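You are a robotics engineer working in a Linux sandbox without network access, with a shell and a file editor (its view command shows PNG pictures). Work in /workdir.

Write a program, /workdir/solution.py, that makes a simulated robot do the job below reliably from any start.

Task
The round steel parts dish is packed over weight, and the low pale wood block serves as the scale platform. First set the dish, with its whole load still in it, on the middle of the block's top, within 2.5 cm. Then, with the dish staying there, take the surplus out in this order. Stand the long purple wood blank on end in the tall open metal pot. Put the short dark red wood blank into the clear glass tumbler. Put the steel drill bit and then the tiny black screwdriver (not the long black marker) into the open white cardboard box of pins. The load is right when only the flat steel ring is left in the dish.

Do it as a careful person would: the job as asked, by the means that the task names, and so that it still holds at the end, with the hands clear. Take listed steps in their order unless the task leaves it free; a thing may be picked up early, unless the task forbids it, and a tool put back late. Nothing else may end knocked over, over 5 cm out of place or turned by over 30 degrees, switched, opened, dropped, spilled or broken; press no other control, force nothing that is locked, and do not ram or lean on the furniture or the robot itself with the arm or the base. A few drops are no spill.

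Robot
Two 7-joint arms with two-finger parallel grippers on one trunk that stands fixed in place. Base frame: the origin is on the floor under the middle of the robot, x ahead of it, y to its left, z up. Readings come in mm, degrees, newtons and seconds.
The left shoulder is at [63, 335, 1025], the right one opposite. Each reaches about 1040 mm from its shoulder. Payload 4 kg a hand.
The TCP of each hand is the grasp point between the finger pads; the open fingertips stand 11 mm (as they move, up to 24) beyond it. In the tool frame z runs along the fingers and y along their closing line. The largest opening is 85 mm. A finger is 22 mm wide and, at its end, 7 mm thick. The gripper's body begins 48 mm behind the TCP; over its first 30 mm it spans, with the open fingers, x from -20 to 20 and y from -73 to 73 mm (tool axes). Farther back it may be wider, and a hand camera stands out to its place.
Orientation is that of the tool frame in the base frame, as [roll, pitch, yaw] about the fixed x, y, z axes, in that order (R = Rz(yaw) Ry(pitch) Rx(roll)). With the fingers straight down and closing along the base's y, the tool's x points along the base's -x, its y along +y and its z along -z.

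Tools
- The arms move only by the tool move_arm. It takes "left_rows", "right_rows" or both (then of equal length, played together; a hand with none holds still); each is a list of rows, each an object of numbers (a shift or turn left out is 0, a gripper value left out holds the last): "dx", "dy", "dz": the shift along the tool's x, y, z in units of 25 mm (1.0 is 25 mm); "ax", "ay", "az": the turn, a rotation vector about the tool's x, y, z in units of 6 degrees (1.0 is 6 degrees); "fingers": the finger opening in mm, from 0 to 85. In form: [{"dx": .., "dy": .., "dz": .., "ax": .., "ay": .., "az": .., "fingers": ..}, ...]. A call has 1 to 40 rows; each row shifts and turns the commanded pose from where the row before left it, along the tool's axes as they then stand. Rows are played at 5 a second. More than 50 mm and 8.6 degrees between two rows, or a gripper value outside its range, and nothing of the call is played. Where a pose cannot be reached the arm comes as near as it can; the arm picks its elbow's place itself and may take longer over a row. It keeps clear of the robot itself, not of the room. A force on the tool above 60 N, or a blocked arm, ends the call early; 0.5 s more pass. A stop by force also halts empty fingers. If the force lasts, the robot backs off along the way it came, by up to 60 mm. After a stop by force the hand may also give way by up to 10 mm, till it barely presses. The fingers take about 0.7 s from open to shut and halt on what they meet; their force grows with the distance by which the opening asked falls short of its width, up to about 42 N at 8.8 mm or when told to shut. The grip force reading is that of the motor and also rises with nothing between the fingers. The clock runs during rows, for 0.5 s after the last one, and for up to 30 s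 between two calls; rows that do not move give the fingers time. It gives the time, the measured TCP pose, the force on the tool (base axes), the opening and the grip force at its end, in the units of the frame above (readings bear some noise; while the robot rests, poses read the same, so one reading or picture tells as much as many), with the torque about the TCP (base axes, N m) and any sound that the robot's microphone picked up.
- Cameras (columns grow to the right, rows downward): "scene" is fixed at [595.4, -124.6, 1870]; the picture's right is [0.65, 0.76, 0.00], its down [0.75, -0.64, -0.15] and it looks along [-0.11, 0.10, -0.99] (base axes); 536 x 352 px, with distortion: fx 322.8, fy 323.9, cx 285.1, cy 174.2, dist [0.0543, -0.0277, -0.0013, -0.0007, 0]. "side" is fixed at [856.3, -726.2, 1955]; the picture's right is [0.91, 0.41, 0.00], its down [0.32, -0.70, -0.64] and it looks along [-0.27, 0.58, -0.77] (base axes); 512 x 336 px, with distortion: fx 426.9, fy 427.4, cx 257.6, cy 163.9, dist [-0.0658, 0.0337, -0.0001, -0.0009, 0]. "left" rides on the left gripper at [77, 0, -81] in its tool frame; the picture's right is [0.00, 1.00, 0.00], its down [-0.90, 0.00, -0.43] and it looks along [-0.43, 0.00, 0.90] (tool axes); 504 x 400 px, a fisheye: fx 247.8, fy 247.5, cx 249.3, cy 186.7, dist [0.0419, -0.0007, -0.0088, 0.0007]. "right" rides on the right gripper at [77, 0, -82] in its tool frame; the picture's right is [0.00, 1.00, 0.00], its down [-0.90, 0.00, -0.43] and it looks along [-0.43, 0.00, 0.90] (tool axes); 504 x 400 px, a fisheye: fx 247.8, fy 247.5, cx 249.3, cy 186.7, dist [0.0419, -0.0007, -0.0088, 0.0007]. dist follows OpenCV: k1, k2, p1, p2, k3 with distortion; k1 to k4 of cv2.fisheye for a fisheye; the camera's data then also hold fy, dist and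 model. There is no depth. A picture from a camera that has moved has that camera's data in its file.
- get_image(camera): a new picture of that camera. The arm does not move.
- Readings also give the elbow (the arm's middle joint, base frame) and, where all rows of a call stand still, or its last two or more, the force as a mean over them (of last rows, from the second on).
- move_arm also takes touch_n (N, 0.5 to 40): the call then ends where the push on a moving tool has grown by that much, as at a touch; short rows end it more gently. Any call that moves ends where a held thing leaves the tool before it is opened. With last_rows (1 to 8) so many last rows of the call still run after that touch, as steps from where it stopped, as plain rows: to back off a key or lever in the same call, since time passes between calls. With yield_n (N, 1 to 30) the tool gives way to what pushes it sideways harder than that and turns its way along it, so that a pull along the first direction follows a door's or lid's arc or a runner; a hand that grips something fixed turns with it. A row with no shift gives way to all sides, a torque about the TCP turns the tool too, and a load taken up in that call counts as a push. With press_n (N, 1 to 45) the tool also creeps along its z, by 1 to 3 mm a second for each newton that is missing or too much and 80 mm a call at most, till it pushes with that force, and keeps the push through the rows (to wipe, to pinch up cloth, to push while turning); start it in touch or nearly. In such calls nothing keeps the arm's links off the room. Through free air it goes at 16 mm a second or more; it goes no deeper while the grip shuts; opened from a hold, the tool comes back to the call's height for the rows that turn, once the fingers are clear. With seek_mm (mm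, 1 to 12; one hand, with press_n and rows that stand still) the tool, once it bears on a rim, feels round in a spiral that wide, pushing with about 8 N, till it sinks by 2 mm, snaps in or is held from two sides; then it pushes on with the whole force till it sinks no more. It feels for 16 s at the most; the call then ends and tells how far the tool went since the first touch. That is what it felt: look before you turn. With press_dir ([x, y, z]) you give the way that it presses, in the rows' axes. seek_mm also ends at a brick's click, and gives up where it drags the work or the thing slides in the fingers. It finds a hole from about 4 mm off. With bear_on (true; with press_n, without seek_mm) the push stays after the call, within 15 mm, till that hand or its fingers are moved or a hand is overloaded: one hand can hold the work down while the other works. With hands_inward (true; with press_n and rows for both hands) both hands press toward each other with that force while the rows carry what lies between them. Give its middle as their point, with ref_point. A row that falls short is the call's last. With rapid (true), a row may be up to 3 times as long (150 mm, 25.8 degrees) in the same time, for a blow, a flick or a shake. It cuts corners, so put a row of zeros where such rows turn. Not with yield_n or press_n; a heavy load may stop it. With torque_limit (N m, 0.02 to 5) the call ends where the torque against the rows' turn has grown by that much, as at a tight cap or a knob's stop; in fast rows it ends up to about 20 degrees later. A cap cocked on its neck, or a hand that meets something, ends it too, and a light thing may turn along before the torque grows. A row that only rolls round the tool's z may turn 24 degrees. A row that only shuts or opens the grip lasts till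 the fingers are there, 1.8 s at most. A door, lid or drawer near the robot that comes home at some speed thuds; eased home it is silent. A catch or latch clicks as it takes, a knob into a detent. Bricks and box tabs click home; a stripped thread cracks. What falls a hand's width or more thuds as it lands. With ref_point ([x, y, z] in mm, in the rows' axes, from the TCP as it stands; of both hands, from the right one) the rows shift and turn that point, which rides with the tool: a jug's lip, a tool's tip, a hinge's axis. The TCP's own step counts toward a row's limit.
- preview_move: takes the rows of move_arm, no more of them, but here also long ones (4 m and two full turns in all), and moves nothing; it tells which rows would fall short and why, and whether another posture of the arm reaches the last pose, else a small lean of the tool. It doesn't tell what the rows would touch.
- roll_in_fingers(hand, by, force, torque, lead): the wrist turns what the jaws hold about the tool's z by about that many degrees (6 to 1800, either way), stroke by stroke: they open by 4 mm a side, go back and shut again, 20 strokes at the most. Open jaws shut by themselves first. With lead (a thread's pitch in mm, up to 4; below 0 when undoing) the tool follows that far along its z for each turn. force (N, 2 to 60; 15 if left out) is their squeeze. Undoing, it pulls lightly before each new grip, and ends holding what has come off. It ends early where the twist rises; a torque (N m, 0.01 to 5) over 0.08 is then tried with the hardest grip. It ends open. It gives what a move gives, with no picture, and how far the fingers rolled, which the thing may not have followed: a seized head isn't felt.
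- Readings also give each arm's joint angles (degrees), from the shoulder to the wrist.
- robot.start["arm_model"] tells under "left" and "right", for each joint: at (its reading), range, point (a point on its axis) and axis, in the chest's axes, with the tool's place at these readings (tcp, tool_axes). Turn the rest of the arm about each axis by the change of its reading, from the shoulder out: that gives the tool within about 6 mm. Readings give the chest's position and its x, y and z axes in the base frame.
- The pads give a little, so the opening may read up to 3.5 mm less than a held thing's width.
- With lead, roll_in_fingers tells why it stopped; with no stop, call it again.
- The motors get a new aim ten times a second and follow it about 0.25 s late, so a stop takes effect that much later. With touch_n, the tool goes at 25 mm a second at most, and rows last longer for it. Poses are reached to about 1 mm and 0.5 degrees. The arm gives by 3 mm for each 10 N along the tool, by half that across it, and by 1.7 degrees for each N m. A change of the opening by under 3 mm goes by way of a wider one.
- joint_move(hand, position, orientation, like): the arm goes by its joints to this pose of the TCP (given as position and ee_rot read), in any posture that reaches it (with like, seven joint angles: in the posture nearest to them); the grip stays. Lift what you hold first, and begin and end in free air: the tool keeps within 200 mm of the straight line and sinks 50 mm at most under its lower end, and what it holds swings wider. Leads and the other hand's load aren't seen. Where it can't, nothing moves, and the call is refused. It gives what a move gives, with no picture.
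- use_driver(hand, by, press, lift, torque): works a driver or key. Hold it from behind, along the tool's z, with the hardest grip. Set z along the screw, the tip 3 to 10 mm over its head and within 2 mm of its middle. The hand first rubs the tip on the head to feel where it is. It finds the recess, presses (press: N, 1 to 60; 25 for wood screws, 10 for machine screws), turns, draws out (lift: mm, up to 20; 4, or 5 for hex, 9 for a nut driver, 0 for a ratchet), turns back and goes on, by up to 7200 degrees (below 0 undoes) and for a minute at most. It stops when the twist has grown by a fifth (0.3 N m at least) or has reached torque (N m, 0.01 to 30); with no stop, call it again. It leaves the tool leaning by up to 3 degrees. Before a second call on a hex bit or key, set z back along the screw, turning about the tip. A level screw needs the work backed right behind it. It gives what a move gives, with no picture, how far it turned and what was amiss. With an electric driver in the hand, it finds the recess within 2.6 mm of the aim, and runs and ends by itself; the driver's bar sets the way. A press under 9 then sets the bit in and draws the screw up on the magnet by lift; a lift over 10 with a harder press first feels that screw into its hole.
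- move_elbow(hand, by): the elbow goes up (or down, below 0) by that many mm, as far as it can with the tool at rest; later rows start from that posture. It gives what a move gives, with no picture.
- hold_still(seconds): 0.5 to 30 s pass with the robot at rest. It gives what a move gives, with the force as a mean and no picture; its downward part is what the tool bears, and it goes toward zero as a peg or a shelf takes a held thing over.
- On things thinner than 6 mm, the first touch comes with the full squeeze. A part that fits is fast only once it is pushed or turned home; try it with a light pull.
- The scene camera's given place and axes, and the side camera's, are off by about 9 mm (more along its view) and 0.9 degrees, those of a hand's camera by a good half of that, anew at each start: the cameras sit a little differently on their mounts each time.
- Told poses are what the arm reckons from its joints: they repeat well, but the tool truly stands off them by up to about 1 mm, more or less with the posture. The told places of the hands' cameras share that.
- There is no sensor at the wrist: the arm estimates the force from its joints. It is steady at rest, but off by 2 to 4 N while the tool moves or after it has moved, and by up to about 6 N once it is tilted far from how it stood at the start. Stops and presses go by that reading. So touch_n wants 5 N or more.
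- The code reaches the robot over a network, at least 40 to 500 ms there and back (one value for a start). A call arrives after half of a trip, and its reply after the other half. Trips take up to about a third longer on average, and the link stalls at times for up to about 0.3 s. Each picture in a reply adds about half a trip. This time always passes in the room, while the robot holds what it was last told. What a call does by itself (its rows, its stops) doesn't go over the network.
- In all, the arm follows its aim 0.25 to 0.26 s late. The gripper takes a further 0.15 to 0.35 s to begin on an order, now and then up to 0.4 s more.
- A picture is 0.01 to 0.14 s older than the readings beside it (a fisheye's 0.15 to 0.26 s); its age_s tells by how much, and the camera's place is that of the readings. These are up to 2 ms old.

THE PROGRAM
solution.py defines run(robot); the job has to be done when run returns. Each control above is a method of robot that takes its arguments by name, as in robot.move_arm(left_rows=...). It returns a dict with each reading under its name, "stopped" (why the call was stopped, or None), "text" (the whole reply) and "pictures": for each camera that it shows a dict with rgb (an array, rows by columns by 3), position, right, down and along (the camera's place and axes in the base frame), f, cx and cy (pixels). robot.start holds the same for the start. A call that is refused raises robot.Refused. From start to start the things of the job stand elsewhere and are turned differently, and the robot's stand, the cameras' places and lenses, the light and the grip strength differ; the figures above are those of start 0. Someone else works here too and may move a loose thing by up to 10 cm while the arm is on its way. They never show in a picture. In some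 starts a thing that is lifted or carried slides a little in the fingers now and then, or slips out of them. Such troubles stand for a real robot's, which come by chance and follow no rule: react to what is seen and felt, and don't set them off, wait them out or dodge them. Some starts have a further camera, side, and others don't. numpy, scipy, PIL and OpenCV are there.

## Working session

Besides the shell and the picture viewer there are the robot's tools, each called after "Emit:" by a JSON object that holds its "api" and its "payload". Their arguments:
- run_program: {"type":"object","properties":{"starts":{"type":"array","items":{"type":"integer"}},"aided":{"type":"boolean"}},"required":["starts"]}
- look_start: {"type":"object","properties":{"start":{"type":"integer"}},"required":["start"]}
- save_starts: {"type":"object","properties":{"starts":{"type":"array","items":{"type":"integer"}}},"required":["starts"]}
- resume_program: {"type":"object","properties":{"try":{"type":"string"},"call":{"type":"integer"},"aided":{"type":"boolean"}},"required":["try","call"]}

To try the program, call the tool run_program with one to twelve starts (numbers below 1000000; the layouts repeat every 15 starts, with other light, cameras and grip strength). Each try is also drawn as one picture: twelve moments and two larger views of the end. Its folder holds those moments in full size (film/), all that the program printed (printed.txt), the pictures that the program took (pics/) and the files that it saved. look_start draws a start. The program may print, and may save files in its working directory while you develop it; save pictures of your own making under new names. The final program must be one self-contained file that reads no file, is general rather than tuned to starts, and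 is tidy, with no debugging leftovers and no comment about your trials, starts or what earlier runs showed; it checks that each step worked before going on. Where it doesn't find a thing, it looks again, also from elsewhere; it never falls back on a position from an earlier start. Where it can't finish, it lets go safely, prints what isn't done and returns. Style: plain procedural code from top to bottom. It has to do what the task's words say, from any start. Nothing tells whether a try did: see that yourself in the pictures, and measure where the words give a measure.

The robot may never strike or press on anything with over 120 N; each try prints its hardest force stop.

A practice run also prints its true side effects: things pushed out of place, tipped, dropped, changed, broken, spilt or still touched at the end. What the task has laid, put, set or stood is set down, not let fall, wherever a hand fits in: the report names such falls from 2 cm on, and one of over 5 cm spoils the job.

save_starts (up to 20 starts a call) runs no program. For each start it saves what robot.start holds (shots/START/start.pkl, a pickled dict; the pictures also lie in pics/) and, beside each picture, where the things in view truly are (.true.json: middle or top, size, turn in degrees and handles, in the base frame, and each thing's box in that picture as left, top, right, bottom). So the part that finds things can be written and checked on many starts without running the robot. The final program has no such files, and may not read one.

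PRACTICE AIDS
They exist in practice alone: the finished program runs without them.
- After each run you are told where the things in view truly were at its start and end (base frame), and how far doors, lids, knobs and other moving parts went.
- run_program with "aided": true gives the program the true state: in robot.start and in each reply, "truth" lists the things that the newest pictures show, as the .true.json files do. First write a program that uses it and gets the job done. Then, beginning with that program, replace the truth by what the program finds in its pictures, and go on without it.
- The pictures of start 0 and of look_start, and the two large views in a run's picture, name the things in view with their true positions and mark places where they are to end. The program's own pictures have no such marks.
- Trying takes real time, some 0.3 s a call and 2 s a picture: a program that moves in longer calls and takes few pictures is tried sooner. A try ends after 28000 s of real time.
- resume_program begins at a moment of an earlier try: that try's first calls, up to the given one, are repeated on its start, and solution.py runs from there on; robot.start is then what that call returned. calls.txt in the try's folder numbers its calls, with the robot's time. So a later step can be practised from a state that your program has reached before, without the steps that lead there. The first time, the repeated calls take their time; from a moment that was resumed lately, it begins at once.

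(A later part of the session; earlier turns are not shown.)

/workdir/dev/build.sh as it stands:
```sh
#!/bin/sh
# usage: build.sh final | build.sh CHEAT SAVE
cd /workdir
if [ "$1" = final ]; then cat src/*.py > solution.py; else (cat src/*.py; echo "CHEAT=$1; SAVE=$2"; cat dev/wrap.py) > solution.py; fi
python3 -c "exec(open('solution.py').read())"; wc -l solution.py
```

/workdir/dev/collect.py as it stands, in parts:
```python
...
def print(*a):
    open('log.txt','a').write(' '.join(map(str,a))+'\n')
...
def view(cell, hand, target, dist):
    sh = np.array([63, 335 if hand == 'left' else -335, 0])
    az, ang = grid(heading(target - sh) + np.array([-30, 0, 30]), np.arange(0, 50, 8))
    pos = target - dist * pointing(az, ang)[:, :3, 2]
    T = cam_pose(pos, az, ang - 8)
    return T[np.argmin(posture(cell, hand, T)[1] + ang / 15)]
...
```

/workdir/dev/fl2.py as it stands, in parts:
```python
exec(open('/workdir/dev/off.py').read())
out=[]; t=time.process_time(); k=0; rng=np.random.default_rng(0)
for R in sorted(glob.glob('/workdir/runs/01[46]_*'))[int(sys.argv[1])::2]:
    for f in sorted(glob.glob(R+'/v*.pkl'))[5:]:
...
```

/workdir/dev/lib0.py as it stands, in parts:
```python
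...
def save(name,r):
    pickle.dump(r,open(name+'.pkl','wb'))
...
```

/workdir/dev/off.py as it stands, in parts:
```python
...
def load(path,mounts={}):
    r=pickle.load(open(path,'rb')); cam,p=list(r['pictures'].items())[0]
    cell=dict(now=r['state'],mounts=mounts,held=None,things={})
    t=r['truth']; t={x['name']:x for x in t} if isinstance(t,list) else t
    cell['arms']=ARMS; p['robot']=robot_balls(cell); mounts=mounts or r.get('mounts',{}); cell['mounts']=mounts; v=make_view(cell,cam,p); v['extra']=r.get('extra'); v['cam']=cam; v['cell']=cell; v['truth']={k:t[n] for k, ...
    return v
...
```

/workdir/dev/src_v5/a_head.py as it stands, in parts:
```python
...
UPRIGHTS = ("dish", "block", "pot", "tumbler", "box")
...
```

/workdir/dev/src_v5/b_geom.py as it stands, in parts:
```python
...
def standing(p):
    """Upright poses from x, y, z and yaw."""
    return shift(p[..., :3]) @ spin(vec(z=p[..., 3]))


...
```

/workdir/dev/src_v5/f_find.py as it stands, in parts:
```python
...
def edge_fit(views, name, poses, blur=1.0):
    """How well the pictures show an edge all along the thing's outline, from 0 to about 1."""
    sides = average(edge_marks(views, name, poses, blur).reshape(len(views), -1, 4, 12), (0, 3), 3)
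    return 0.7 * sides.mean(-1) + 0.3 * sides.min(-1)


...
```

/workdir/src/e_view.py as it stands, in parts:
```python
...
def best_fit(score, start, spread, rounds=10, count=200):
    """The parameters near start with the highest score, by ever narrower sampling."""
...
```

```bash
cd /workdir; cat > dev/si.py <<'E'
exec(open('/workdir/dev/off.py').read())
rng=np.random.default_rng(0)
def si(things,view,spread,count,rounds):
    def score(p, blur):
        to_told = view["pose"] @ np.linalg.inv(view["pose"] @ standing(p))
        return sum(edge_fit([view], name, to_told @ things[name], blur) for name in UPRIGHTS)
    rough, _ = best_fit(lambda p: score(p, 2), np.zeros(4), spread, rounds, count)
    b,f=best_fit(lambda p: score(p, 1), rough, (3, 3, 8, 0.4), 8, 200)
    return standing(b),f
res={}
for R in sorted(glob.glob('/workdir/runs/01[46]_*'))[int(sys.argv[1])::2]:
    v=load(R+'/v01.pkl'); th=load(R+'/v06.pkl')['extra']['things']
    m,f0=si(th,v,(20,20,12,.8),1500,5); true=v['pose']@m
    for k in range(3):
        e=standing(rng.normal(size=4)*(20,20,28,0.9)); v2=dict(v,pose=true@np.linalg.inv(e))
        for key in (((20,20,12,.8),1500,5),((22,22,22,.9),3000,6)):
            t=time.process_time(); m2,f=si(th,v2,*key); res.setdefault(key,[]).append((f-f0,time.process_time()-t))
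for k,r in res.items(): r=np.array(r); print(k,np.sort(r[:,0])[:6],r[:,1].mean())
E
python3 dev/si.py 0 & python3 dev/si.py 1; wait
```

```text
((20, 20, 12, 0.8), 1500, 5) [-0.01 -0.01 -0.   -0.   -0.   -0.  ] 0.7271303861388891
((22, 22, 22, 0.9), 3000, 6) [-0.01 -0.01 -0.   -0.   -0.   -0.  ] 1.8992283275833337
((20, 20, 12, 0.8), 1500, 5) [-0.03 -0.01 -0.01 -0.01 -0.   -0.  ] 0.7203614644166685
((22, 22, 22, 0.9), 3000, 6) [-0.01 -0.01 -0.   -0.   -0.   -0.  ] 1.9391903055277768
```

```bash
cd /workdir; dev/build.sh 0 1
```

```text
1365 solution.py
```

Emit:
{"api": "run_program", "payload": {"starts": [87], "aided": true}}

```text
start 87: the program ran to its end; ended at 289 s after 200 calls; force stops 0; side effects: none; picture: runs/019_start87/film.png
truly, at the start (base frame, mm): steel parts dish middle [612.0, 120.0, 921.0], turned -90.0 degrees; low wood block middle [468.0, -333.0, 922.0], turned -36.0 degrees; purple wood blank middle [612.0, 119.0, 936.0], turned -90.0 degrees; tin pot middle [684.0, -171.0, 950.0], turned 34.0 degrees; red hardwood blank middle [642.0, 127.0, 924.0], turned -91.0 degrees; tumbler middle [556.0, -202.0, 946.0], turned -18.0 degrees; 20 mm Forstner bit middle [606.0, 98.0, 922.0], turned -109.0 degrees; box of panel pins middle [524.0, -80.0, 926.0], turned 153.0 degrees; mini screwdriver middle [612.0, 157.0, 918.0], turned -87.0 degrees; opener plate middle [612.0, 120.0, 915.0], turned -91.0 degrees; wax tin lid middle [582.0, 350.0, 931.0], turned -90.0 degrees; wax tin middle [582.0, 350.0, 916.0], turned -90.0 degrees
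truly, at the end (base frame, mm): steel parts dish middle [468.0, -333.0, 966.0], turned -86.0 degrees; low wood block middle [468.0, -334.0, 922.0], turned -36.0 degrees; purple wood blank middle [684.0, -172.0, 967.0], turned -92.0 degrees; tin pot middle [684.0, -171.0, 950.0], turned 34.0 degrees; red hardwood blank middle [556.0, -203.0, 922.0], turned 28.0 degrees; tumbler middle [557.0, -202.0, 946.0], turned -19.0 degrees; 20 mm Forstner bit middle [528.0, -82.0, 911.0], turned -105.0 degrees; box of panel pins middle [524.0, -80.0, 926.0], turned 153.0 degrees; mini screwdriver middle [509.0, -103.0, 908.0], turned -117.0 degrees; opener plate middle [467.0, -333.0, 960.0], turned -87.0 degrees; black marker cap middle [532.0, -474.0, 907.0], turned -167.0 degrees; black marker middle [546.0, -532.0, 906.0], turned -167.0 degrees; wax tin lid middle [582.0, 350.0, 931.0], turned -90.0 degrees; cotton rag middle [595.0, 558.0, 901.0], its own corners [[482.0, 647.0, 901.0], [504.0, 451.0, 901.0], [701.0, 472.0, 901.0], [680.0, 668.0, 901.0]], 100% lying open; wax tin middle [582.0, 350.0, 916.0], turned -90.0 degrees
truly, parts that move: top tool unit drawer slides from 0 (shut) to 475 (open) mm: 0 at the start, 0 to 0 on the way, 0 at the end
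Done: only the ring is left in the dish on the block.
```

```bash
cd /workdir; grep -v 'MOVED\|INHAND' runs/019_start87/log.txt | cut -c1-170 | head -90
```

```text
  25.3 c20 survey 1
  25.3 c20 find_outline v5 dish at [614. 122. 921.] yaw 0 pitch 0 err [1.5 2.  0. ] fit 0.40
  25.3 c20 find_outline v5 block at [ 469. -331.  922.] yaw 55 pitch 0 err [1.3 1.9 0.5] fit 0.34
  25.3 c20 find_outline v5 pot at [ 685. -170.  950.] yaw 0 pitch 0 err [1.1 1.2 0. ] fit 0.46
  25.3 c20 find_outline v5 tumbler at [ 556. -201.  946.] yaw 0 pitch 0 err [-0.1  1.3  0. ] fit 0.32
  25.3 c20 find_outline v5 box at [526. -79. 926.] yaw 153 pitch 0 err [1.6 0.9 0. ] fit 0.34
  25.3 c20 sight_in [ 7.5 -8.  10.4]
  37.5 c28 find_outline v7 dish at [598. 122. 966.] yaw 0 pitch 0 err [-14.5   2.2  45. ] fit 0.09
  37.5 c28 find_outline v7 dish at [613. 122. 921.] yaw 0 pitch 0 err [0.6 1.8 0. ] fit 0.36
  37.5 c28 find_blank v7 purple at [614. 121. 937.] yaw 90 pitch -2 err [1.8 2.4 0.7] fit 0.82
  37.5 c28 find_blank v7 red at [643. 129. 927.] yaw 89 pitch 1 err [1.3 1.9 3. ] fit 0.70
  37.5 c28 find_outline v7 bit at [604.  96. 922.] yaw 140 pitch 0 err [-1.5 -1.7 -0.5] fit 0.22
  37.5 c28 find_outline v7 screwdriver at [607. 104. 918.] yaw -35 pitch 0 err [ -5.1 -53.1   0.5] fit 0.16
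  37.5 c28 find_outline v7 bit at [604.  96. 922.] yaw 140 pitch 0 err [-1.5 -1.7 -0.5] fit 0.22
  37.5 c28 find_outline v7 screwdriver at [613. 158. 918.] yaw 3 pitch 0 err [0.8 1.5 0.5] fit 0.24
  46.3 c32 refit v8 dish at [613. 122. 921.] yaw 0 pitch 0 err [1.2 2.2 0. ] fit 0.48 by [0.6 0.4 0. ] [0. 0. 0.]
  50.2 c35 lower left 0.5 force [ 0.7 -1.8 -0.8] w 21.6
  51.8 c36 set_fingers 0 -> 4.9
  54.1 c38 pick dish right cost 15.5 w22 tilt 20>20 yaw 0.0
  61.8 c42 refit v11 dish at [ 489. -244. 1047.] yaw 0 pitch 1 err [0.3 1.2 0.9] fit 0.30 by [-2.3  1.1 -0.5] [-0.7 -0.4 -0.2]
  61.8 c42 find_outline v11 block at [ 469. -333.  922.] yaw 54 pitch 0 err [1.  0.3 0.5] fit 0.44
  66.6 c46 refit v12 dish at [ 470. -334.  987.] yaw -1 pitch 1 err [ 1.   0.3 -0.2] fit 0.27 by [ 0.9 -0.9 -1. ] [-1.5 -0.8 -0.5]
  66.6 c46 find_outline v12 block at [ 476. -350.  922.] yaw 53 pitch 0 err [  7.8 -16.7   0.5] fit 0.01
  66.6 c46 find_outline v12 block at [ 478. -443.  922.] yaw -2 pitch 0 err [  10.4 -110.4    0.5] fit 0.04
  69.9 c48 lower left 1.8 force [ 0.  -1.   0.8] w 4.9
  71.7 c49 set_fingers 24 -> 24.0
  73.5 c50 put held None w 24.0
  78.5 c54 find_outline v13 dish at [ 469. -332.  966.] yaw 0 pitch 0 err [0.9 1.  0. ] fit 0.32
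  78.5 c54 find_outline v13 dish at [ 473. -338.  921.] yaw 0 pitch 0 err [  4.9  -4.8 -45. ] fit 0.17
  78.5 c54 find_outline v13 block at [ 457. -347.  922.] yaw 3 pitch 0 err [-11.  -12.8   0.5] fit 0.00
  78.5 c54 find_outline v13 block at [ 469. -436.  922.] yaw 1 pitch 0 err [   1.5 -102.5    0.5] fit 0.05
  78.5 c54 has_arrived dish True true [ 468. -333.  966.] tilt 0 goal [ 468. -334.  922.]
  78.5 c54 do_step dish True =========
  86.4 c62 find_outline v15 dish at [ 468. -331.  966.] yaw 0 pitch 0 err [0.3 1.6 0. ] fit 0.35
  86.4 c62 find_outline v15 dish at [ 475. -332.  921.] yaw 0 pitch 0 err [  7.4   0.8 -45. ] fit 0.20
  86.4 c62 find_blank v15 purple at [ 470. -333.  982.] yaw 94 pitch -2 err [1.6 1.4 1.1] fit 0.87
  86.4 c62 find_blank v15 red at [ 499. -323.  972.] yaw 92 pitch -3 err [1.9 1.4 2.5] fit 0.68
  86.4 c62 find_outline v15 bit at [ 463. -354.  966.] yaw -29 pitch 0 err [ 0.5  1.  -0.5] fit 0.22
  86.4 c62 find_outline v15 screwdriver at [ 462. -349.  964.] yaw -30 pitch 0 err [ -3.  -51.9   0.5] fit 0.15
  86.4 c62 find_outline v15 bit at [ 463. -354.  966.] yaw -29 pitch 0 err [ 0.5  1.  -0.5] fit 0.22
  86.4 c62 find_outline v15 screwdriver at [ 466. -293.  964.] yaw 11 pitch 0 err [0.9 4.4 0.5] fit 0.23
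  96.7 c66 refit v16 dish at [ 467. -332.  966.] yaw 0 pitch 0 err [-0.5  0.7  0. ] fit 0.40 by [-0.9 -0.9  0. ] [0. 0. 0.]
  96.7 c66 refit v16 purple at [ 469. -333.  982.] yaw 94 pitch -2 err [1.2 1.4 1.1] fit 0.58 by [-0.3 -0.1  0. ] [ 0.   0.  -0.3]
 100.8 c69 lower left 0.7 force [ 2.3 -1.2  1.1] w 38.1
 102.5 c70 set_fingers 0 -> 21.3
 104.7 c72 pick purple right cost 1.8 w38 tilt 28>60 yaw None
 112.1 c76 refit v19 purple at [ 631.  -54. 1037.] yaw -71 pitch -88 err [-0.4  1.2 -0.6] fit 0.28 by [-0.   0.2 -2.5] [-0.   1.9 -0. ]
 112.1 c76 find_outline v19 pot at [ 685. -171.  950.] yaw 0 pitch 0 err [ 1.2 -0.1  0. ] fit 0.39
 116.7 c80 refit v20 purple at [ 685. -171. 1087.] yaw -6 pitch -90 err [-0.2  0.9 -0.1] fit 0.28 by [0.1 0.1 0.4] [ 0. -0.  0.]
 123.5 c82 lower left 2.1 force [0.  0.1 1.2] w 20.8
 125.0 c83 set_fingers 34 -> 34.0
 126.6 c84 put held None w 34.0
 132.2 c88 find_outline v21 pot at [ 685. -170.  950.] yaw 0 pitch 0 err [1.2 0.8 0. ] fit 0.35
 132.2 c88 colour_patch purple 164
 132.2 c88 has_arrived purple True true [ 684. -172.  967.] tilt 90 goal [ 684. -171.  950.]
 132.2 c88 do_step purple True =========
 140.9 c96 find_outline v23 dish at [ 468. -332.  966.] yaw 0 pitch 0 err [0.4 1.  0. ] fit 0.43
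 140.9 c96 find_outline v23 dish at [ 484. -333.  921.] yaw 0 pitch 0 err [ 16.    0.1 -45. ] fit 0.23
 140.9 c96 find_blank v23 red at [ 498. -323.  971.] yaw 91 pitch -3 err [0.9 1.  2.2] fit 0.84
 140.9 c96 find_outline v23 bit at [ 464. -354.  966.] yaw -28 pitch 0 err [ 0.9  0.8 -0.5] fit 0.29
 140.9 c96 find_outline v23 screwdriver at [ 466. -296.  964.] yaw 7 pitch 0 err [0.9 1.4 0.5] fit 0.28
 140.9 c96 find_outline v23 bit at [ 464. -354.  966.] yaw -28 pitch 0 err [ 0.9  0.8 -0.5] fit 0.29
 140.9 c96 find_outline v23 screwdriver at [ 466. -296.  964.] yaw 7 pitch 0 err [0.9 1.4 0.5] fit 0.28
 150.5 c100 refit v24 dish at [ 468. -331.  966.] yaw 0 pitch 0 err [-0.4  1.9  0. ] fit 0.40 by [-0.8  0.9  0. ] [0. 0. 0.]
 150.5 c100 refit v24 red at [ 498. -324.  971.] yaw 93 pitch -3 err [0.6 0.3 2.2] fit 0.60 by [-0.3 -0.7  0. ] [-0.   0.   1.8]
 154.2 c103 lower left 0.6 force [ 0.5  0.1 -1.6] w 30.0
 155.6 c104 set_fingers 0 -> 22.4
 157.8 c106 pick red right cost 5.7 w30 tilt 37>5 yaw None
 165.0 c110 refit v27 red at [ 490. -238. 1072.] yaw -150 pitch -44 err [0.7 0.6 1.1] fit 0.43 by [ 1.2  1.2 -0.8] [ 0.  -0.8 -0. ]
 165.0 c110 find_outline v27 tumbler at [ 557. -202.  946.] yaw 0 pitch 0 err [1.  0.2 0. ] fit 0.45
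 168.9 c114 refit v28 red at [ 556. -201. 1039.] yaw -150 pitch -45 err [ 0.1  0.8 -0.9] fit 0.44 by [-0.3 -0.  -1.3] [-0.  0.  0.]
 174.6 c116 lower left 0.8 force [-0.9 -1.  -0.2] w 22.4
 176.3 c117 set_fingers 28 -> 28.4
 177.9 c118 put held None w 28.4
 182.1 c122 find_outline v29 tumbler at [ 556. -202.  946.] yaw 0 pitch 0 err [-0.8  0.4  0. ] fit 0.32
 182.1 c122 colour_patch red 292
 182.1 c122 has_arrived red True true [ 556. -203.  922.] tilt 0 goal [ 557. -202.  946.]
 182.1 c122 do_step red True =========
 190.3 c130 find_outline v31 dish at [ 469. -333.  966.] yaw 0 pitch 0 err [0.8 0.2 0. ] fit 0.43
 190.3 c130 find_outline v31 dish at [ 477. -342.  921.] yaw 0 pitch 0 err [  9.1  -9.1 -45. ] fit 0.23
 190.3 c130 find_outline v31 bit at [ 464. -354.  966.] yaw -28 pitch 0 err [ 1.3  0.6 -0.5] fit 0.26
 190.3 c130 find_outline v31 screwdriver at [ 466. -296.  964.] yaw 6 pitch 0 err [1.4 1.3 0.5] fit 0.22
 190.3 c130 find_outline v31 bit at [ 464. -354.  966.] yaw -28 pitch 0 err [ 1.3  0.6 -0.5] fit 0.26
 190.3 c130 find_outline v31 screwdriver at [ 466. -296.  964.] yaw 6 pitch 0 err [1.4 1.3 0.5] fit 0.22
 199.3 c134 refit v32 dish at [ 468. -332.  966.] yaw 0 pitch 0 err [-0.3  1.3  0. ] fit 0.43 by [-1.1  1.1  0. ] [0. 0. 0.]
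 199.3 c134 refit v32 bit at [ 465. -355.  966.] yaw -29 pitch 0 err [ 1.7  0.5 -0.5] fit 0.31 by [ 0.4 -0.1  0. ] [ 0.   0.  -0.1]
 203.4 c137 lower left 0.9 force [0.9 0.3 0.9] w 23.5
 205.0 c138 set_fingers 0 -> 9.2
 207.3 c140 pick bit right cost 2.0 w24 tilt 0>12 yaw None
 212.2 c144 refit v35 bit at [ 469. -130. 1037.] yaw -27 pitch 9 err [-0.9  1.  -0.4] fit 0.27 by [-1.8  1.5 -0.1] [-0.   2.7 -0. ]
```

View /workdir/runs/019_start87/film.png

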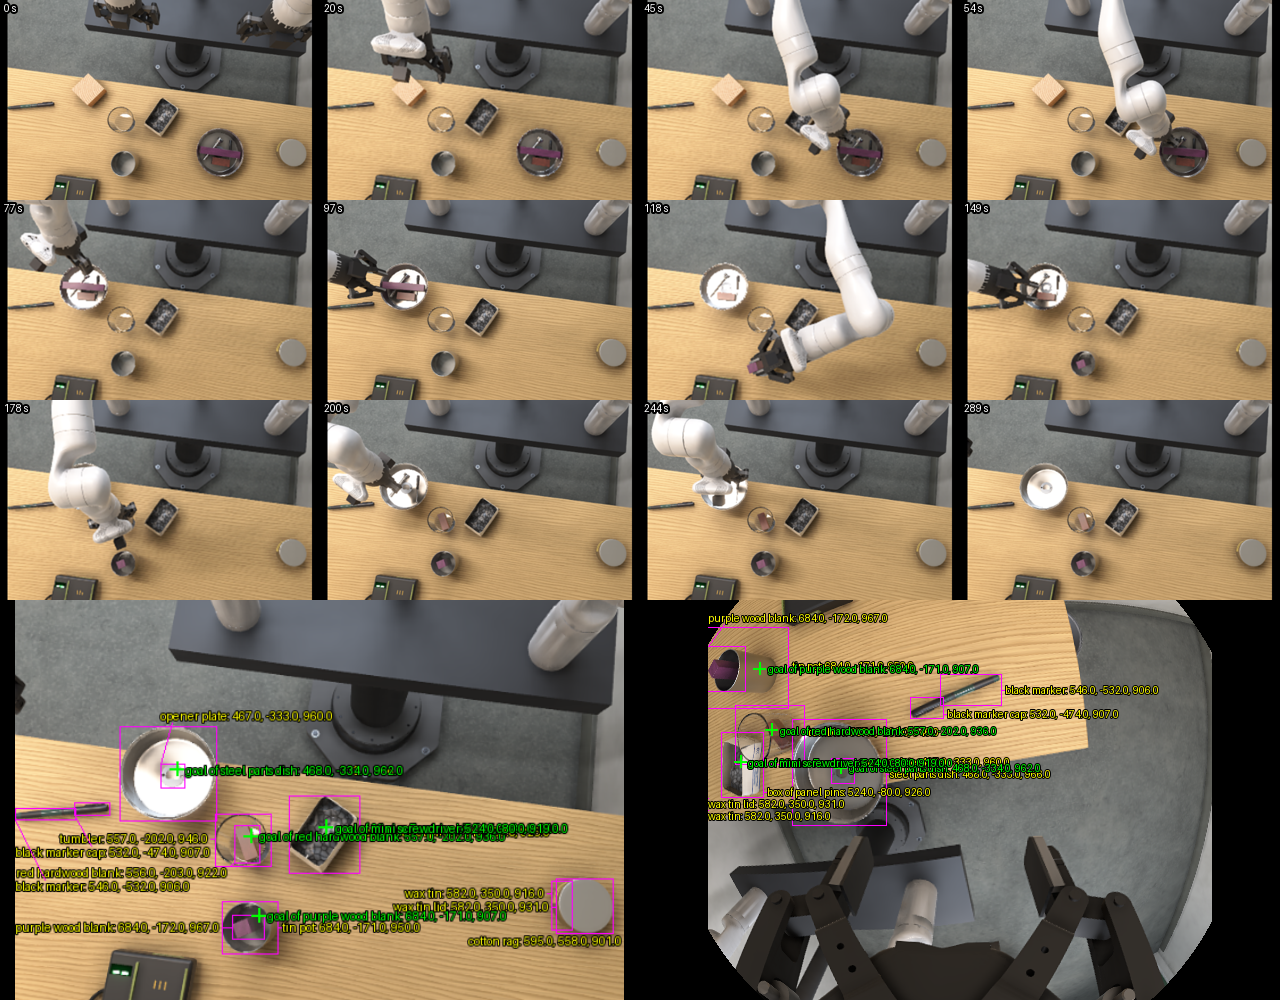

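```bash
cd /workdir; cp -r src dev/src_v6; dev/build.sh final; cp solution.py dev/final_candidate2.py; awk 'length>120' solution.py | wc -l; md5sum solution.py
```

```text
1287 solution.py
0
f9b50efe5cc8ef44b9f76b6cd6189c1a  solution.py
```

Emit:
{"api": "run_program", "payload": {"starts": [98,99,100,101,102,103,104,105,106,107,108,109]}}

```text
start 98: the program ran to its end; ended at 281 s after 204 calls; force stops 0; side effects: none; picture: runs/020_start98/film.png
truly, at the start (base frame, mm): steel parts dish middle [662.0, 170.0, 921.0], turned -90.0 degrees; low wood block middle [566.0, -111.0, 922.0], turned -107.0 degrees; purple wood blank middle [662.0, 169.0, 936.0], turned -90.0 degrees; tin pot middle [908.0, 221.0, 950.0], turned -105.0 degrees; red hardwood blank middle [692.0, 177.0, 924.0], turned -91.0 degrees; tumbler middle [699.0, -124.0, 946.0], turned 21.0 degrees; 20 mm Forstner bit middle [656.0, 148.0, 922.0], turned -109.0 degrees; box of panel pins middle [570.0, 25.0, 926.0], turned 167.0 degrees; mini screwdriver middle [662.0, 207.0, 918.0], turned -87.0 degrees; opener plate middle [662.0, 170.0, 915.0], turned -91.0 degrees
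truly, at the end (base frame, mm): steel parts dish middle [565.0, -110.0, 966.0], turned -86.0 degrees; low wood block middle [566.0, -111.0, 922.0], turned -107.0 degrees; purple wood blank middle [908.0, 221.0, 967.0], turned -18.0 degrees; tin pot middle [908.0, 221.0, 950.0], turned -105.0 degrees; red hardwood blank middle [698.0, -124.0, 922.0], turned 24.0 degrees; tumbler middle [699.0, -124.0, 946.0], turned 21.0 degrees; 20 mm Forstner bit middle [576.0, 23.0, 911.0], turned -91.0 degrees; box of panel pins middle [570.0, 25.0, 926.0], turned 167.0 degrees; mini screwdriver middle [569.0, 24.0, 923.0], turned -103.0 degrees; black marker middle [596.0, -483.0, 906.0], turned -167.0 degrees; black marker cap middle [582.0, -424.0, 907.0], turned -167.0 degrees; wax tin lid middle [632.0, 400.0, 931.0], turned -90.0 degrees; wax tin middle [632.0, 400.0, 916.0], turned -90.0 degrees; cotton rag middle [645.0, 608.0, 901.0], its own corners [[532.0, 697.0, 901.0], [554.0, 501.0, 901.0], [751.0, 522.0, 901.0], [730.0, 718.0, 901.0]], 100% lying open
truly, parts that move: top tool unit drawer slides from 0 (shut) to 475 (open) mm: 0 at the start, 0 to 0 on the way, 0 at the end; right finish cupboard door turns from 0 (shut) to 108 (open) degrees: 0 at the start, 0 to 0 on the way, 0 at the end
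Done: only the ring is left in the dish on the block.

start 99: the program ran to its end; ended at 306 s after 200 calls; force stops 0; side effects: none; picture: runs/020_start99/film.png
truly, at the start (base frame, mm): steel parts dish middle [662.0, 170.0, 921.0], turned -90.0 degrees; low wood block middle [692.0, -94.0, 922.0], turned 69.0 degrees; purple wood blank middle [662.0, 169.0, 936.0], turned -90.0 degrees; tin pot middle [821.0, 21.0, 950.0], turned -17.0 degrees; red hardwood blank middle [692.0, 177.0, 924.0], turned -91.0 degrees; tumbler middle [692.0, -444.0, 946.0], turned -17.0 degrees; 20 mm Forstner bit middle [656.0, 148.0, 922.0], turned -109.0 degrees; box of panel pins middle [539.0, 13.0, 926.0], turned 131.0 degrees; mini screwdriver middle [662.0, 207.0, 918.0], turned -87.0 degrees; opener plate middle [662.0, 170.0, 915.0], turned -91.0 degrees
truly, at the end (base frame, mm): steel parts dish middle [690.0, -94.0, 966.0], turned -87.0 degrees; low wood block middle [692.0, -94.0, 922.0], turned 69.0 degrees; purple wood blank middle [820.0, 21.0, 967.0], turned 46.0 degrees; tin pot middle [821.0, 21.0, 950.0], turned -17.0 degrees; red hardwood blank middle [699.0, -442.0, 941.0], turned 0.0 degrees; tumbler middle [692.0, -444.0, 946.0], turned -17.0 degrees; 20 mm Forstner bit middle [538.0, 13.0, 911.0], turned -124.0 degrees; box of panel pins middle [539.0, 13.0, 926.0], turned 131.0 degrees; mini screwdriver middle [516.0, -5.0, 908.0], turned -140.0 degrees; black marker middle [596.0, -483.0, 906.0], turned -167.0 degrees; black marker cap middle [582.0, -424.0, 907.0], turned -167.0 degrees; wax tin lid middle [632.0, 400.0, 931.0], turned -90.0 degrees; wax tin middle [632.0, 400.0, 916.0], turned -90.0 degrees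; cotton rag middle [645.0, 608.0, 901.0], its own corners [[532.0, 697.0, 901.0], [554.0, 501.0, 901.0], [751.0, 522.0, 901.0], [730.0, 718.0, 901.0]], 100% lying open
Done: only the ring is left in the dish on the block.

start 100: the program ran to its end; ended at 292 s after 200 calls; force stops 0; side effects: none; picture: runs/020_start100/film.png
truly, at the start (base frame, mm): steel parts dish middle [662.0, 170.0, 921.0], turned -90.0 degrees; low wood block middle [681.0, -183.0, 922.0], turned -96.0 degrees; purple wood blank middle [662.0, 169.0, 936.0], turned -90.0 degrees; tin pot middle [778.0, -89.0, 950.0], turned 93.0 degrees; red hardwood blank middle [692.0, 177.0, 924.0], turned -91.0 degrees; tumbler middle [702.0, -363.0, 946.0], turned 147.0 degrees; 20 mm Forstner bit middle [656.0, 148.0, 922.0], turned -109.0 degrees; box of panel pins middle [547.0, 7.0, 926.0], turned 155.0 degrees; mini screwdriver middle [662.0, 207.0, 918.0], turned -87.0 degrees; cotton rag middle [645.0, 608.0, 901.0], its own corners [[532.0, 697.0, 901.0], [554.0, 501.0, 901.0], [751.0, 522.0, 901.0], [729.0, 718.0, 901.0]], 100% lying open
truly, at the end (base frame, mm): steel parts dish middle [681.0, -184.0, 966.0], turned -87.0 degrees; low wood block middle [681.0, -183.0, 922.0], turned -96.0 degrees; purple wood blank middle [771.0, -99.0, 967.0], turned -130.0 degrees; tin pot middle [778.0, -89.0, 950.0], turned 93.0 degrees; red hardwood blank middle [701.0, -362.0, 922.0], turned -2.0 degrees; tumbler middle [702.0, -363.0, 946.0], turned 147.0 degrees; 20 mm Forstner bit middle [544.0, 2.0, 911.0], turned -110.0 degrees; box of panel pins middle [547.0, 7.0, 926.0], turned 155.0 degrees; mini screwdriver middle [552.0, 19.0, 908.0], turned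 -120.0 degrees; black marker middle [596.0, -482.0, 906.0], turned -167.0 degrees; black marker cap middle [582.0, -424.0, 907.0], turned -167.0 degrees; wax tin lid middle [632.0, 400.0, 931.0], turned -90.0 degrees; wax tin middle [632.0, 400.0, 916.0], turned -90.0 degrees; cotton rag middle [645.0, 608.0, 901.0], its own corners [[532.0, 697.0, 901.0], [554.0, 501.0, 901.0], [751.0, 522.0, 901.0], [729.0, 718.0, 901.0]], 100% lying open
Done: only the ring is left in the dish on the block.

start 101: the program ran to its end; ended at 310 s after 200 calls; force stops 0; side effects: none; picture: runs/020_start101/film.png
truly, at the start (base frame, mm): steel parts dish middle [612.0, 170.0, 921.0], turned -90.0 degrees; low wood block middle [567.0, -301.0, 922.0], turned -51.0 degrees; purple wood blank middle [612.0, 169.0, 936.0], turned -90.0 degrees; tin pot middle [884.0, 30.0, 950.0], turned -35.0 degrees; red hardwood blank middle [642.0, 177.0, 924.0], turned -91.0 degrees; tumbler middle [687.0, -83.0, 946.0], turned 64.0 degrees; 20 mm Forstner bit middle [606.0, 148.0, 922.0], turned -109.0 degrees; box of panel pins middle [529.0, -149.0, 926.0], turned -129.0 degrees; mini screwdriver middle [612.0, 207.0, 918.0], turned -87.0 degrees; cotton rag middle [595.0, 608.0, 901.0], its own corners [[482.0, 697.0, 901.0], [504.0, 501.0, 901.0], [701.0, 522.0, 901.0], [679.0, 718.0, 901.0]], 100% lying open; wax tin lid middle [582.0, 400.0, 931.0], turned -90.0 degrees; wax tin middle [582.0, 400.0, 916.0], turned -90.0 degrees
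truly, at the end (base frame, mm): steel parts dish middle [567.0, -301.0, 966.0], turned -96.0 degrees; low wood block middle [567.0, -301.0, 922.0], turned -51.0 degrees; purple wood blank middle [883.0, 31.0, 967.0], turned -156.0 degrees; tin pot middle [884.0, 30.0, 950.0], turned -35.0 degrees; red hardwood blank middle [692.0, -79.0, 941.0], turned 31.0 degrees; tumbler middle [687.0, -83.0, 946.0], turned 64.0 degrees; 20 mm Forstner bit middle [531.0, -147.0, 911.0], turned -26.0 degrees; box of panel pins middle [529.0, -149.0, 926.0], turned -130.0 degrees; mini screwdriver middle [530.0, -148.0, 922.0], turned -39.0 degrees; black marker middle [546.0, -482.0, 906.0], turned -167.0 degrees; wax tin lid middle [582.0, 400.0, 931.0], turned -90.0 degrees; black marker cap middle [532.0, -424.0, 907.0], turned -167.0 degrees; wax tin middle [582.0, 400.0, 916.0], turned -90.0 degrees; opener plate middle [566.0, -301.0, 960.0], turned -97.0 degrees; cotton rag middle [595.0, 608.0, 901.0], its own corners [[482.0, 697.0, 901.0], [504.0, 501.0, 901.0], [701.0, 522.0, 901.0], [679.0, 718.0, 901.0]], 100% lying open
Done: only the ring is left in the dish on the block.

start 102: the program ran to its end; ended at 276 s after 200 calls; force stops 0; side effects: none; picture: runs/020_start102/film.png
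truly, at the start (base frame, mm): steel parts dish middle [612.0, 120.0, 921.0], turned -90.0 degrees; low wood block middle [468.0, -333.0, 922.0], turned -36.0 degrees; purple wood blank middle [612.0, 119.0, 936.0], turned -90.0 degrees; tin pot middle [684.0, -171.0, 950.0], turned 34.0 degrees; red hardwood blank middle [642.0, 127.0, 924.0], turned -91.0 degrees; tumbler middle [556.0, -202.0, 946.0], turned -18.0 degrees; 20 mm Forstner bit middle [606.0, 98.0, 922.0], turned -109.0 degrees; box of panel pins middle [524.0, -80.0, 926.0], turned 153.0 degrees; mini screwdriver middle [612.0, 157.0, 918.0], turned -87.0 degrees; opener plate middle [612.0, 120.0, 915.0], turned -91.0 degrees; wax tin lid middle [582.0, 350.0, 931.0], turned -90.0 degrees; wax tin middle [582.0, 350.0, 916.0], turned -90.0 degrees
truly, at the end (base frame, mm): steel parts dish middle [467.0, -333.0, 966.0], turned -92.0 degrees; low wood block middle [468.0, -333.0, 922.0], turned -36.0 degrees; purple wood blank middle [684.0, -172.0, 967.0], turned -95.0 degrees; tin pot middle [684.0, -171.0, 950.0], turned 34.0 degrees; red hardwood blank middle [557.0, -200.0, 922.0], turned 29.0 degrees; tumbler middle [555.0, -199.0, 946.0], turned -16.0 degrees; 20 mm Forstner bit middle [530.0, -83.0, 911.0], turned -105.0 degrees; box of panel pins middle [524.0, -80.0, 926.0], turned 153.0 degrees; mini screwdriver middle [511.0, -105.0, 908.0], turned -117.0 degrees; opener plate middle [466.0, -333.0, 960.0], turned -93.0 degrees; black marker cap middle [532.0, -474.0, 907.0], turned -167.0 degrees; black marker middle [546.0, -532.0, 906.0], turned -167.0 degrees; wax tin lid middle [582.0, 350.0, 931.0], turned -90.0 degrees; cotton rag middle [595.0, 558.0, 901.0], its own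 corners [[482.0, 647.0, 901.0], [504.0, 451.0, 901.0], [701.0, 472.0, 901.0], [680.0, 668.0, 901.0]], 100% lying open; wax tin middle [582.0, 350.0, 916.0], turned -90.0 degrees
truly, parts that move: top tool unit drawer slides from 0 (shut) to 475 (open) mm: 0 at the start, 0 to 0 on the way, 0 at the end
Done: only the ring is left in the dish on the block.

start 103: the program ran to its end; ended at 328 s after 200 calls; force stops 0; side effects: none; picture: runs/020_start103/film.png
truly, at the start (base frame, mm): steel parts dish middle [712.0, 170.0, 921.0], turned -90.0 degrees; low wood block middle [608.0, -133.0, 922.0], turned -81.0 degrees; purple wood blank middle [712.0, 169.0, 936.0], turned -90.0 degrees; tin pot middle [864.0, 90.0, 950.0], turned 24.0 degrees; red hardwood blank middle [742.0, 177.0, 924.0], turned -91.0 degrees; tumbler middle [754.0, -420.0, 946.0], turned 151.0 degrees; 20 mm Forstner bit middle [706.0, 148.0, 922.0], turned -109.0 degrees; box of panel pins middle [771.0, -80.0, 926.0], turned 149.0 degrees; mini screwdriver middle [712.0, 207.0, 918.0], turned -87.0 degrees
truly, at the end (base frame, mm): steel parts dish middle [607.0, -135.0, 966.0], turned -92.0 degrees; low wood block middle [608.0, -133.0, 922.0], turned -80.0 degrees; purple wood blank middle [865.0, 92.0, 967.0], turned 73.0 degrees; tin pot middle [864.0, 90.0, 950.0], turned 24.0 degrees; red hardwood blank middle [762.0, -419.0, 941.0], turned 0.0 degrees; tumbler middle [754.0, -420.0, 946.0], turned 151.0 degrees; 20 mm Forstner bit middle [776.0, -85.0, 911.0], turned -107.0 degrees; box of panel pins middle [771.0, -80.0, 926.0], turned 149.0 degrees; mini screwdriver middle [789.0, -60.0, 908.0], turned -119.0 degrees; black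 marker cap middle [632.0, -424.0, 907.0], turned -167.0 degrees; black marker middle [646.0, -483.0, 906.0], turned -167.0 degrees; wax tin lid middle [682.0, 400.0, 931.0], turned -90.0 degrees; wax tin middle [682.0, 400.0, 916.0], turned -90.0 degrees; cotton rag middle [695.0, 608.0, 901.0], its own corners [[582.0, 697.0, 901.0], [604.0, 501.0, 901.0], [801.0, 522.0, 901.0], [780.0, 718.0, 901.0]], 100% lying open
truly, parts that move: top tool unit drawer slides from 0 (shut) to 475 (open) mm: 0 at the start, 0 to 0 on the way, 0 at the end
Done: only the ring is left in the dish on the block.

start 104: the program ran to its end; ended at 297 s after 220 calls; force stops 0; side effects: none; picture: runs/020_start104/film.png
truly, at the start (base frame, mm): steel parts dish middle [612.0, 170.0, 921.0], turned -90.0 degrees; low wood block middle [662.0, -244.0, 922.0], turned -100.0 degrees; purple wood blank middle [612.0, 169.0, 936.0], turned -90.0 degrees; tin pot middle [745.0, -4.0, 950.0], turned 106.0 degrees; red hardwood blank middle [642.0, 177.0, 924.0], turned -91.0 degrees; tumbler middle [480.0, -264.0, 946.0], turned -90.0 degrees; 20 mm Forstner bit middle [606.0, 148.0, 922.0], turned -109.0 degrees; box of panel pins middle [608.0, 7.0, 926.0], turned 133.0 degrees; mini screwdriver middle [612.0, 207.0, 918.0], turned -87.0 degrees; opener plate middle [612.0, 170.0, 915.0], turned -91.0 degrees; black marker cap middle [532.0, -424.0, 907.0], turned -167.0 degrees; wax tin lid middle [582.0, 400.0, 931.0], turned -90.0 degrees
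truly, at the end (base frame, mm): steel parts dish middle [663.0, -244.0, 966.0], turned -92.0 degrees; low wood block middle [662.0, -244.0, 922.0], turned -100.0 degrees; purple wood blank middle [746.0, -2.0, 967.0], turned 52.0 degrees; tin pot middle [745.0, -4.0, 950.0], turned 106.0 degrees; red hardwood blank middle [480.0, -264.0, 922.0], turned -179.0 degrees; tumbler middle [480.0, -264.0, 946.0], turned -90.0 degrees; 20 mm Forstner bit middle [612.0, 3.0, 911.0], turned -125.0 degrees; box of panel pins middle [608.0, 7.0, 926.0], turned 133.0 degrees; mini screwdriver middle [609.0, 6.0, 922.0], turned -135.0 degrees; black marker middle [546.0, -482.0, 906.0], turned -167.0 degrees; wax tin lid middle [582.0, 400.0, 931.0], turned -90.0 degrees; black marker cap middle [532.0, -424.0, 907.0], turned -167.0 degrees; wax tin middle [582.0, 400.0, 916.0], turned -90.0 degrees; cotton rag middle [595.0, 608.0, 901.0], its own corners [[482.0, 697.0, 901.0], [504.0, 501.0, 901.0], [701.0, 522.0, 901.0], [680.0, 718.0, 901.0]], 100% lying open; opener plate middle [663.0, -244.0, 960.0], turned -93.0 degrees
truly, parts that move: top tool unit drawer slides from 0 (shut) to 475 (open) mm: 0 at the start, 0 to 0 on the way, 0 at the end
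Done: only the ring is left in the dish on the block.

start 105: the program ran to its end; ended at 288 s after 200 calls; force stops 0; side effects: none; picture: runs/020_start105/film.png
truly, at the start (base frame, mm): steel parts dish middle [662.0, 170.0, 921.0], turned -90.0 degrees; low wood block middle [526.0, -184.0, 922.0], turned 122.0 degrees; purple wood blank middle [662.0, 169.0, 936.0], turned -90.0 degrees; tin pot middle [666.0, -72.0, 950.0], turned 108.0 degrees; red hardwood blank middle [692.0, 177.0, 924.0], turned -91.0 degrees; tumbler middle [538.0, -325.0, 946.0], turned 100.0 degrees; 20 mm Forstner bit middle [656.0, 148.0, 922.0], turned -109.0 degrees; box of panel pins middle [508.0, 47.0, 926.0], turned -102.0 degrees; mini screwdriver middle [662.0, 207.0, 918.0], turned -87.0 degrees; opener plate middle [662.0, 170.0, 915.0], turned -91.0 degrees
truly, at the end (base frame, mm): steel parts dish middle [527.0, -183.0, 966.0], turned -92.0 degrees; low wood block middle [526.0, -184.0, 922.0], turned 122.0 degrees; purple wood blank middle [666.0, -72.0, 967.0], turned -55.0 degrees; tin pot middle [666.0, -72.0, 950.0], turned 108.0 degrees; red hardwood blank middle [538.0, -323.0, 922.0], turned 0.0 degrees; tumbler middle [538.0, -325.0, 946.0], turned 100.0 degrees; 20 mm Forstner bit middle [511.0, 51.0, 911.0], turned 1.0 degrees; box of panel pins middle [508.0, 47.0, 926.0], turned -102.0 degrees; mini screwdriver middle [509.0, 43.0, 923.0], turned -11.0 degrees; black marker middle [596.0, -482.0, 906.0], turned -167.0 degrees; black marker cap middle [582.0, -424.0, 907.0], turned -167.0 degrees; wax tin lid middle [632.0, 400.0, 931.0], turned -90.0 degrees; wax tin middle [632.0, 400.0, 916.0], turned -90.0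 degrees; cotton rag middle [645.0, 608.0, 901.0], its own corners [[532.0, 697.0, 901.0], [554.0, 501.0, 901.0], [751.0, 522.0, 901.0], [729.0, 718.0, 901.0]], 100% lying open; opener plate middle [527.0, -183.0, 960.0], turned -93.0 degrees
truly, parts that move: top tool unit drawer slides from 0 (shut) to 475 (open) mm: 0 at the start, 0 to 0 on the way, 0 at the end
Done: only the ring is left in the dish on the block.

start 106: the program ran to its end; ended at 366 s after 202 calls; force stops 0; side effects: none; picture: runs/020_start106/film.png
truly, at the start (base frame, mm): steel parts dish middle [612.0, 170.0, 921.0], turned -90.0 degrees; low wood block middle [646.0, -51.0, 922.0], turned 99.0 degrees; purple wood blank middle [612.0, 169.0, 936.0], turned -90.0 degrees; tin pot middle [829.0, 223.0, 950.0], turned 80.0 degrees; red hardwood blank middle [642.0, 177.0, 924.0], turned -91.0 degrees; tumbler middle [583.0, -301.0, 946.0], turned -175.0 degrees; 20 mm Forstner bit middle [606.0, 148.0, 922.0], turned -109.0 degrees; box of panel pins middle [463.0, 202.0, 926.0], turned -77.0 degrees; mini screwdriver middle [612.0, 207.0, 918.0], turned -87.0 degrees; opener plate middle [612.0, 170.0, 915.0], turned -91.0 degrees; wax tin lid middle [582.0, 400.0, 931.0], turned -90.0 degrees; wax tin middle [582.0, 400.0, 916.0], turned -90.0 degrees
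truly, at the end (base frame, mm): steel parts dish middle [644.0, -51.0, 966.0], turned -86.0 degrees; low wood block middle [646.0, -51.0, 922.0], turned 99.0 degrees; purple wood blank middle [831.0, 224.0, 967.0], turned 31.0 degrees; tin pot middle [829.0, 223.0, 950.0], turned 80.0 degrees; red hardwood blank middle [582.0, -300.0, 922.0], turned -2.0 degrees; tumbler middle [583.0, -301.0, 946.0], turned -175.0 degrees; 20 mm Forstner bit middle [465.0, 204.0, 911.0], turned -154.0 degrees; box of panel pins middle [463.0, 202.0, 926.0], turned -77.0 degrees; mini screwdriver middle [466.0, 202.0, 921.0], turned -163.0 degrees; black marker middle [546.0, -482.0, 906.0], turned -167.0 degrees; wax tin lid middle [582.0, 400.0, 931.0], turned -90.0 degrees; black marker cap middle [532.0, -424.0, 907.0], turned -167.0 degrees; wax tin middle [582.0, 400.0, 916.0], turned -90.0 degrees; cotton rag middle [595.0, 608.0, 901.0], its own corners [[482.0, 697.0, 901.0], [504.0, 501.0, 901.0], [701.0, 522.0, 901.0], [680.0, 718.0, 901.0]], 100% lying open
Done: only the ring is left in the dish on the block.

start 107: the program ran to its end; ended at 283 s after 200 calls; force stops 0; side effects: none; picture: runs/020_start107/film.png
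truly, at the start (base frame, mm): steel parts dish middle [612.0, 120.0, 921.0], turned -90.0 degrees; low wood block middle [674.0, -199.0, 922.0], turned 174.0 degrees; purple wood blank middle [612.0, 119.0, 936.0], turned -90.0 degrees; tin pot middle [873.0, -188.0, 950.0], turned 22.0 degrees; red hardwood blank middle [642.0, 127.0, 924.0], turned -91.0 degrees; tumbler middle [517.0, -235.0, 946.0], turned -103.0 degrees; 20 mm Forstner bit middle [606.0, 98.0, 922.0], turned -109.0 degrees; box of panel pins middle [472.0, -101.0, 926.0], turned 4.0 degrees; mini screwdriver middle [612.0, 157.0, 918.0], turned -87.0 degrees; opener plate middle [612.0, 120.0, 915.0], turned -91.0 degrees; wax tin lid middle [582.0, 350.0, 931.0], turned -90.0 degrees; wax tin middle [582.0, 350.0, 916.0], turned -90.0 degrees
truly, at the end (base frame, mm): steel parts dish middle [674.0, -199.0, 966.0], turned -91.0 degrees; low wood block middle [674.0, -199.0, 922.0], turned 174.0 degrees; purple wood blank middle [872.0, -189.0, 967.0], turned -148.0 degrees; tin pot middle [873.0, -188.0, 950.0], turned 22.0 degrees; red hardwood blank middle [518.0, -235.0, 922.0], turned -1.0 degrees; tumbler middle [517.0, -235.0, 946.0], turned -103.0 degrees; 20 mm Forstner bit middle [473.0, -116.0, 911.0], turned -80.0 degrees; box of panel pins middle [472.0, -101.0, 926.0], turned 4.0 degrees; mini screwdriver middle [466.0, -86.0, 908.0], turned 98.0 degrees; black marker cap middle [532.0, -474.0, 907.0], turned -167.0 degrees; black marker middle [546.0, -532.0, 906.0], turned -167.0 degrees; wax tin lid middle [582.0, 350.0, 931.0], turned -90.0 degrees; cotton rag middle [595.0, 558.0, 901.0], its own corners [[482.0, 647.0, 901.0], [504.0, 451.0, 901.0], [701.0, 472.0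, 901.0], [679.0, 668.0, 901.0]], 100% lying open; wax tin middle [582.0, 350.0, 916.0], turned -90.0 degrees
Done: only the ring is left in the dish on the block.

start 108: the program ran to its end; ended at 292 s after 200 calls; force stops 0; side effects: none; picture: runs/020_start108/film.png
truly, at the start (base frame, mm): steel parts dish middle [662.0, 120.0, 921.0], turned -90.0 degrees; low wood block middle [672.0, -270.0, 922.0], turned 139.0 degrees; purple wood blank middle [662.0, 119.0, 936.0], turned -90.0 degrees; tin pot middle [938.0, -80.0, 950.0], turned 67.0 degrees; red hardwood blank middle [692.0, 127.0, 924.0], turned -91.0 degrees; tumbler middle [521.0, -194.0, 946.0], turned 8.0 degrees; 20 mm Forstner bit middle [656.0, 98.0, 922.0], turned -109.0 degrees; box of panel pins middle [732.0, -90.0, 926.0], turned -51.0 degrees; mini screwdriver middle [662.0, 157.0, 918.0], turned -87.0 degrees; opener plate middle [662.0, 120.0, 915.0], turned -91.0 degrees; wax tin lid middle [632.0, 350.0, 931.0], turned -90.0 degrees; wax tin middle [632.0, 350.0, 916.0], turned -90.0 degrees
truly, at the end (base frame, mm): steel parts dish middle [671.0, -270.0, 966.0], turned -111.0 degrees; low wood block middle [672.0, -270.0, 922.0], turned 139.0 degrees; purple wood blank middle [940.0, -80.0, 967.0], turned -5.0 degrees; tin pot middle [938.0, -80.0, 950.0], turned 67.0 degrees; red hardwood blank middle [521.0, -195.0, 922.0], turned 30.0 degrees; tumbler middle [521.0, -194.0, 946.0], turned 8.0 degrees; 20 mm Forstner bit middle [741.0, -81.0, 911.0], turned -172.0 degrees; box of panel pins middle [733.0, -89.0, 926.0], turned -51.0 degrees; mini screwdriver middle [754.0, -70.0, 908.0], turned -142.0 degrees; black marker cap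 middle [582.0, -474.0, 907.0], turned -167.0 degrees; black marker middle [596.0, -532.0, 906.0], turned -167.0 degrees; wax tin lid middle [632.0, 350.0, 931.0], turned -90.0 degrees; cotton rag middle [645.0, 558.0, 901.0], its own corners [[532.0, 647.0, 901.0], [554.0, 451.0, 901.0], [751.0, 472.0, 901.0], [729.0, 668.0, 901.0]], 100% lying open; wax tin middle [632.0, 350.0, 916.0], turned -90.0 degrees; opener plate middle [668.0, -268.0, 960.0], turned -114.0 degrees
truly, parts that move: right finish cupboard door turns from 0 (shut) to 108 (open) degrees: 0 at the start, 0 to 0 on the way, 0 at the end; top tool unit drawer slides from 0 (shut) to 475 (open) mm: 0 at the start, 0 to 0 on the way, 0 at the end
Done: only the ring is left in the dish on the block.

start 109: the program ran to its end; ended at 378 s after 202 calls; force stops 0; side effects: none; picture: runs/020_start109/film.png
truly, at the start (base frame, mm): steel parts dish middle [662.0, 170.0, 921.0], turned -90.0 degrees; low wood block middle [616.0, -8.0, 922.0], turned 158.0 degrees; purple wood blank middle [662.0, 169.0, 936.0], turned -90.0 degrees; tin pot middle [943.0, 31.0, 950.0], turned -147.0 degrees; red hardwood blank middle [692.0, 177.0, 924.0], turned -91.0 degrees; tumbler middle [543.0, -249.0, 946.0], turned -124.0 degrees; 20 mm Forstner bit middle [656.0, 148.0, 922.0], turned -109.0 degrees; box of panel pins middle [509.0, 202.0, 926.0], turned 77.0 degrees; mini screwdriver middle [662.0, 207.0, 918.0], turned -87.0 degrees
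truly, at the end (base frame, mm): steel parts dish middle [614.0, -8.0, 966.0], turned -86.0 degrees; low wood block middle [616.0, -8.0, 922.0], turned 158.0 degrees; purple wood blank middle [943.0, 30.0, 967.0], turned -155.0 degrees; tin pot middle [943.0, 31.0, 950.0], turned -147.0 degrees; red hardwood blank middle [542.0, -250.0, 922.0], turned 0.0 degrees; tumbler middle [543.0, -249.0, 946.0], turned -124.0 degrees; 20 mm Forstner bit middle [508.0, 202.0, 911.0], turned 2.0 degrees; box of panel pins middle [509.0, 202.0, 926.0], turned 77.0 degrees; mini screwdriver middle [481.0, 206.0, 908.0], turned -13.0 degrees; black marker middle [596.0, -483.0, 906.0], turned -167.0 degrees; black marker cap middle [582.0, -424.0, 907.0], turned -167.0 degrees; wax tin lid middle [632.0, 400.0, 931.0], turned -90.0 degrees; wax tin middle [632.0, 400.0, 916.0], turned -90.0 degrees; cotton rag middle [645.0, 608.0, 901.0], its own corners [[532.0, 697.0, 901.0], [554.0, 501.0, 901.0], [751.0, 522.0, 901.0], [730.0, 718.0, 901.0]], 100% lying open
truly, parts that move: top tool unit drawer slides from 0 (shut) to 475 (open) mm: 0 at the start, 0 to 0 on the way, 0 at the end
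Done: only the ring is left in the dish on the block.
```

```bash
cd /workdir; cat > dev/ends.py <<'E'
import sys,glob
from PIL import Image, ImageDraw
R=sorted(glob.glob(f'/workdir/runs/{sys.argv[1]}_*'),key=lambda r:int(r.split('start')[1]))
W=Image.new('RGB',(500*4,320*((len(R)+3)//4)))
for i,r in enumerate(R):
    im=Image.open(sorted(glob.glob(r+'/film/*.png'))[-1]).convert('RGB').resize((500,320))
    ImageDraw.Draw(im).text((5,5),r.split('_')[-1],fill=(255,255,0)); W.paste(im,((i%4)*500,(i//4)*320))
W.save('/tmp/a.png')
E
python3 dev/ends.py 020
```

```text
(no output)
```

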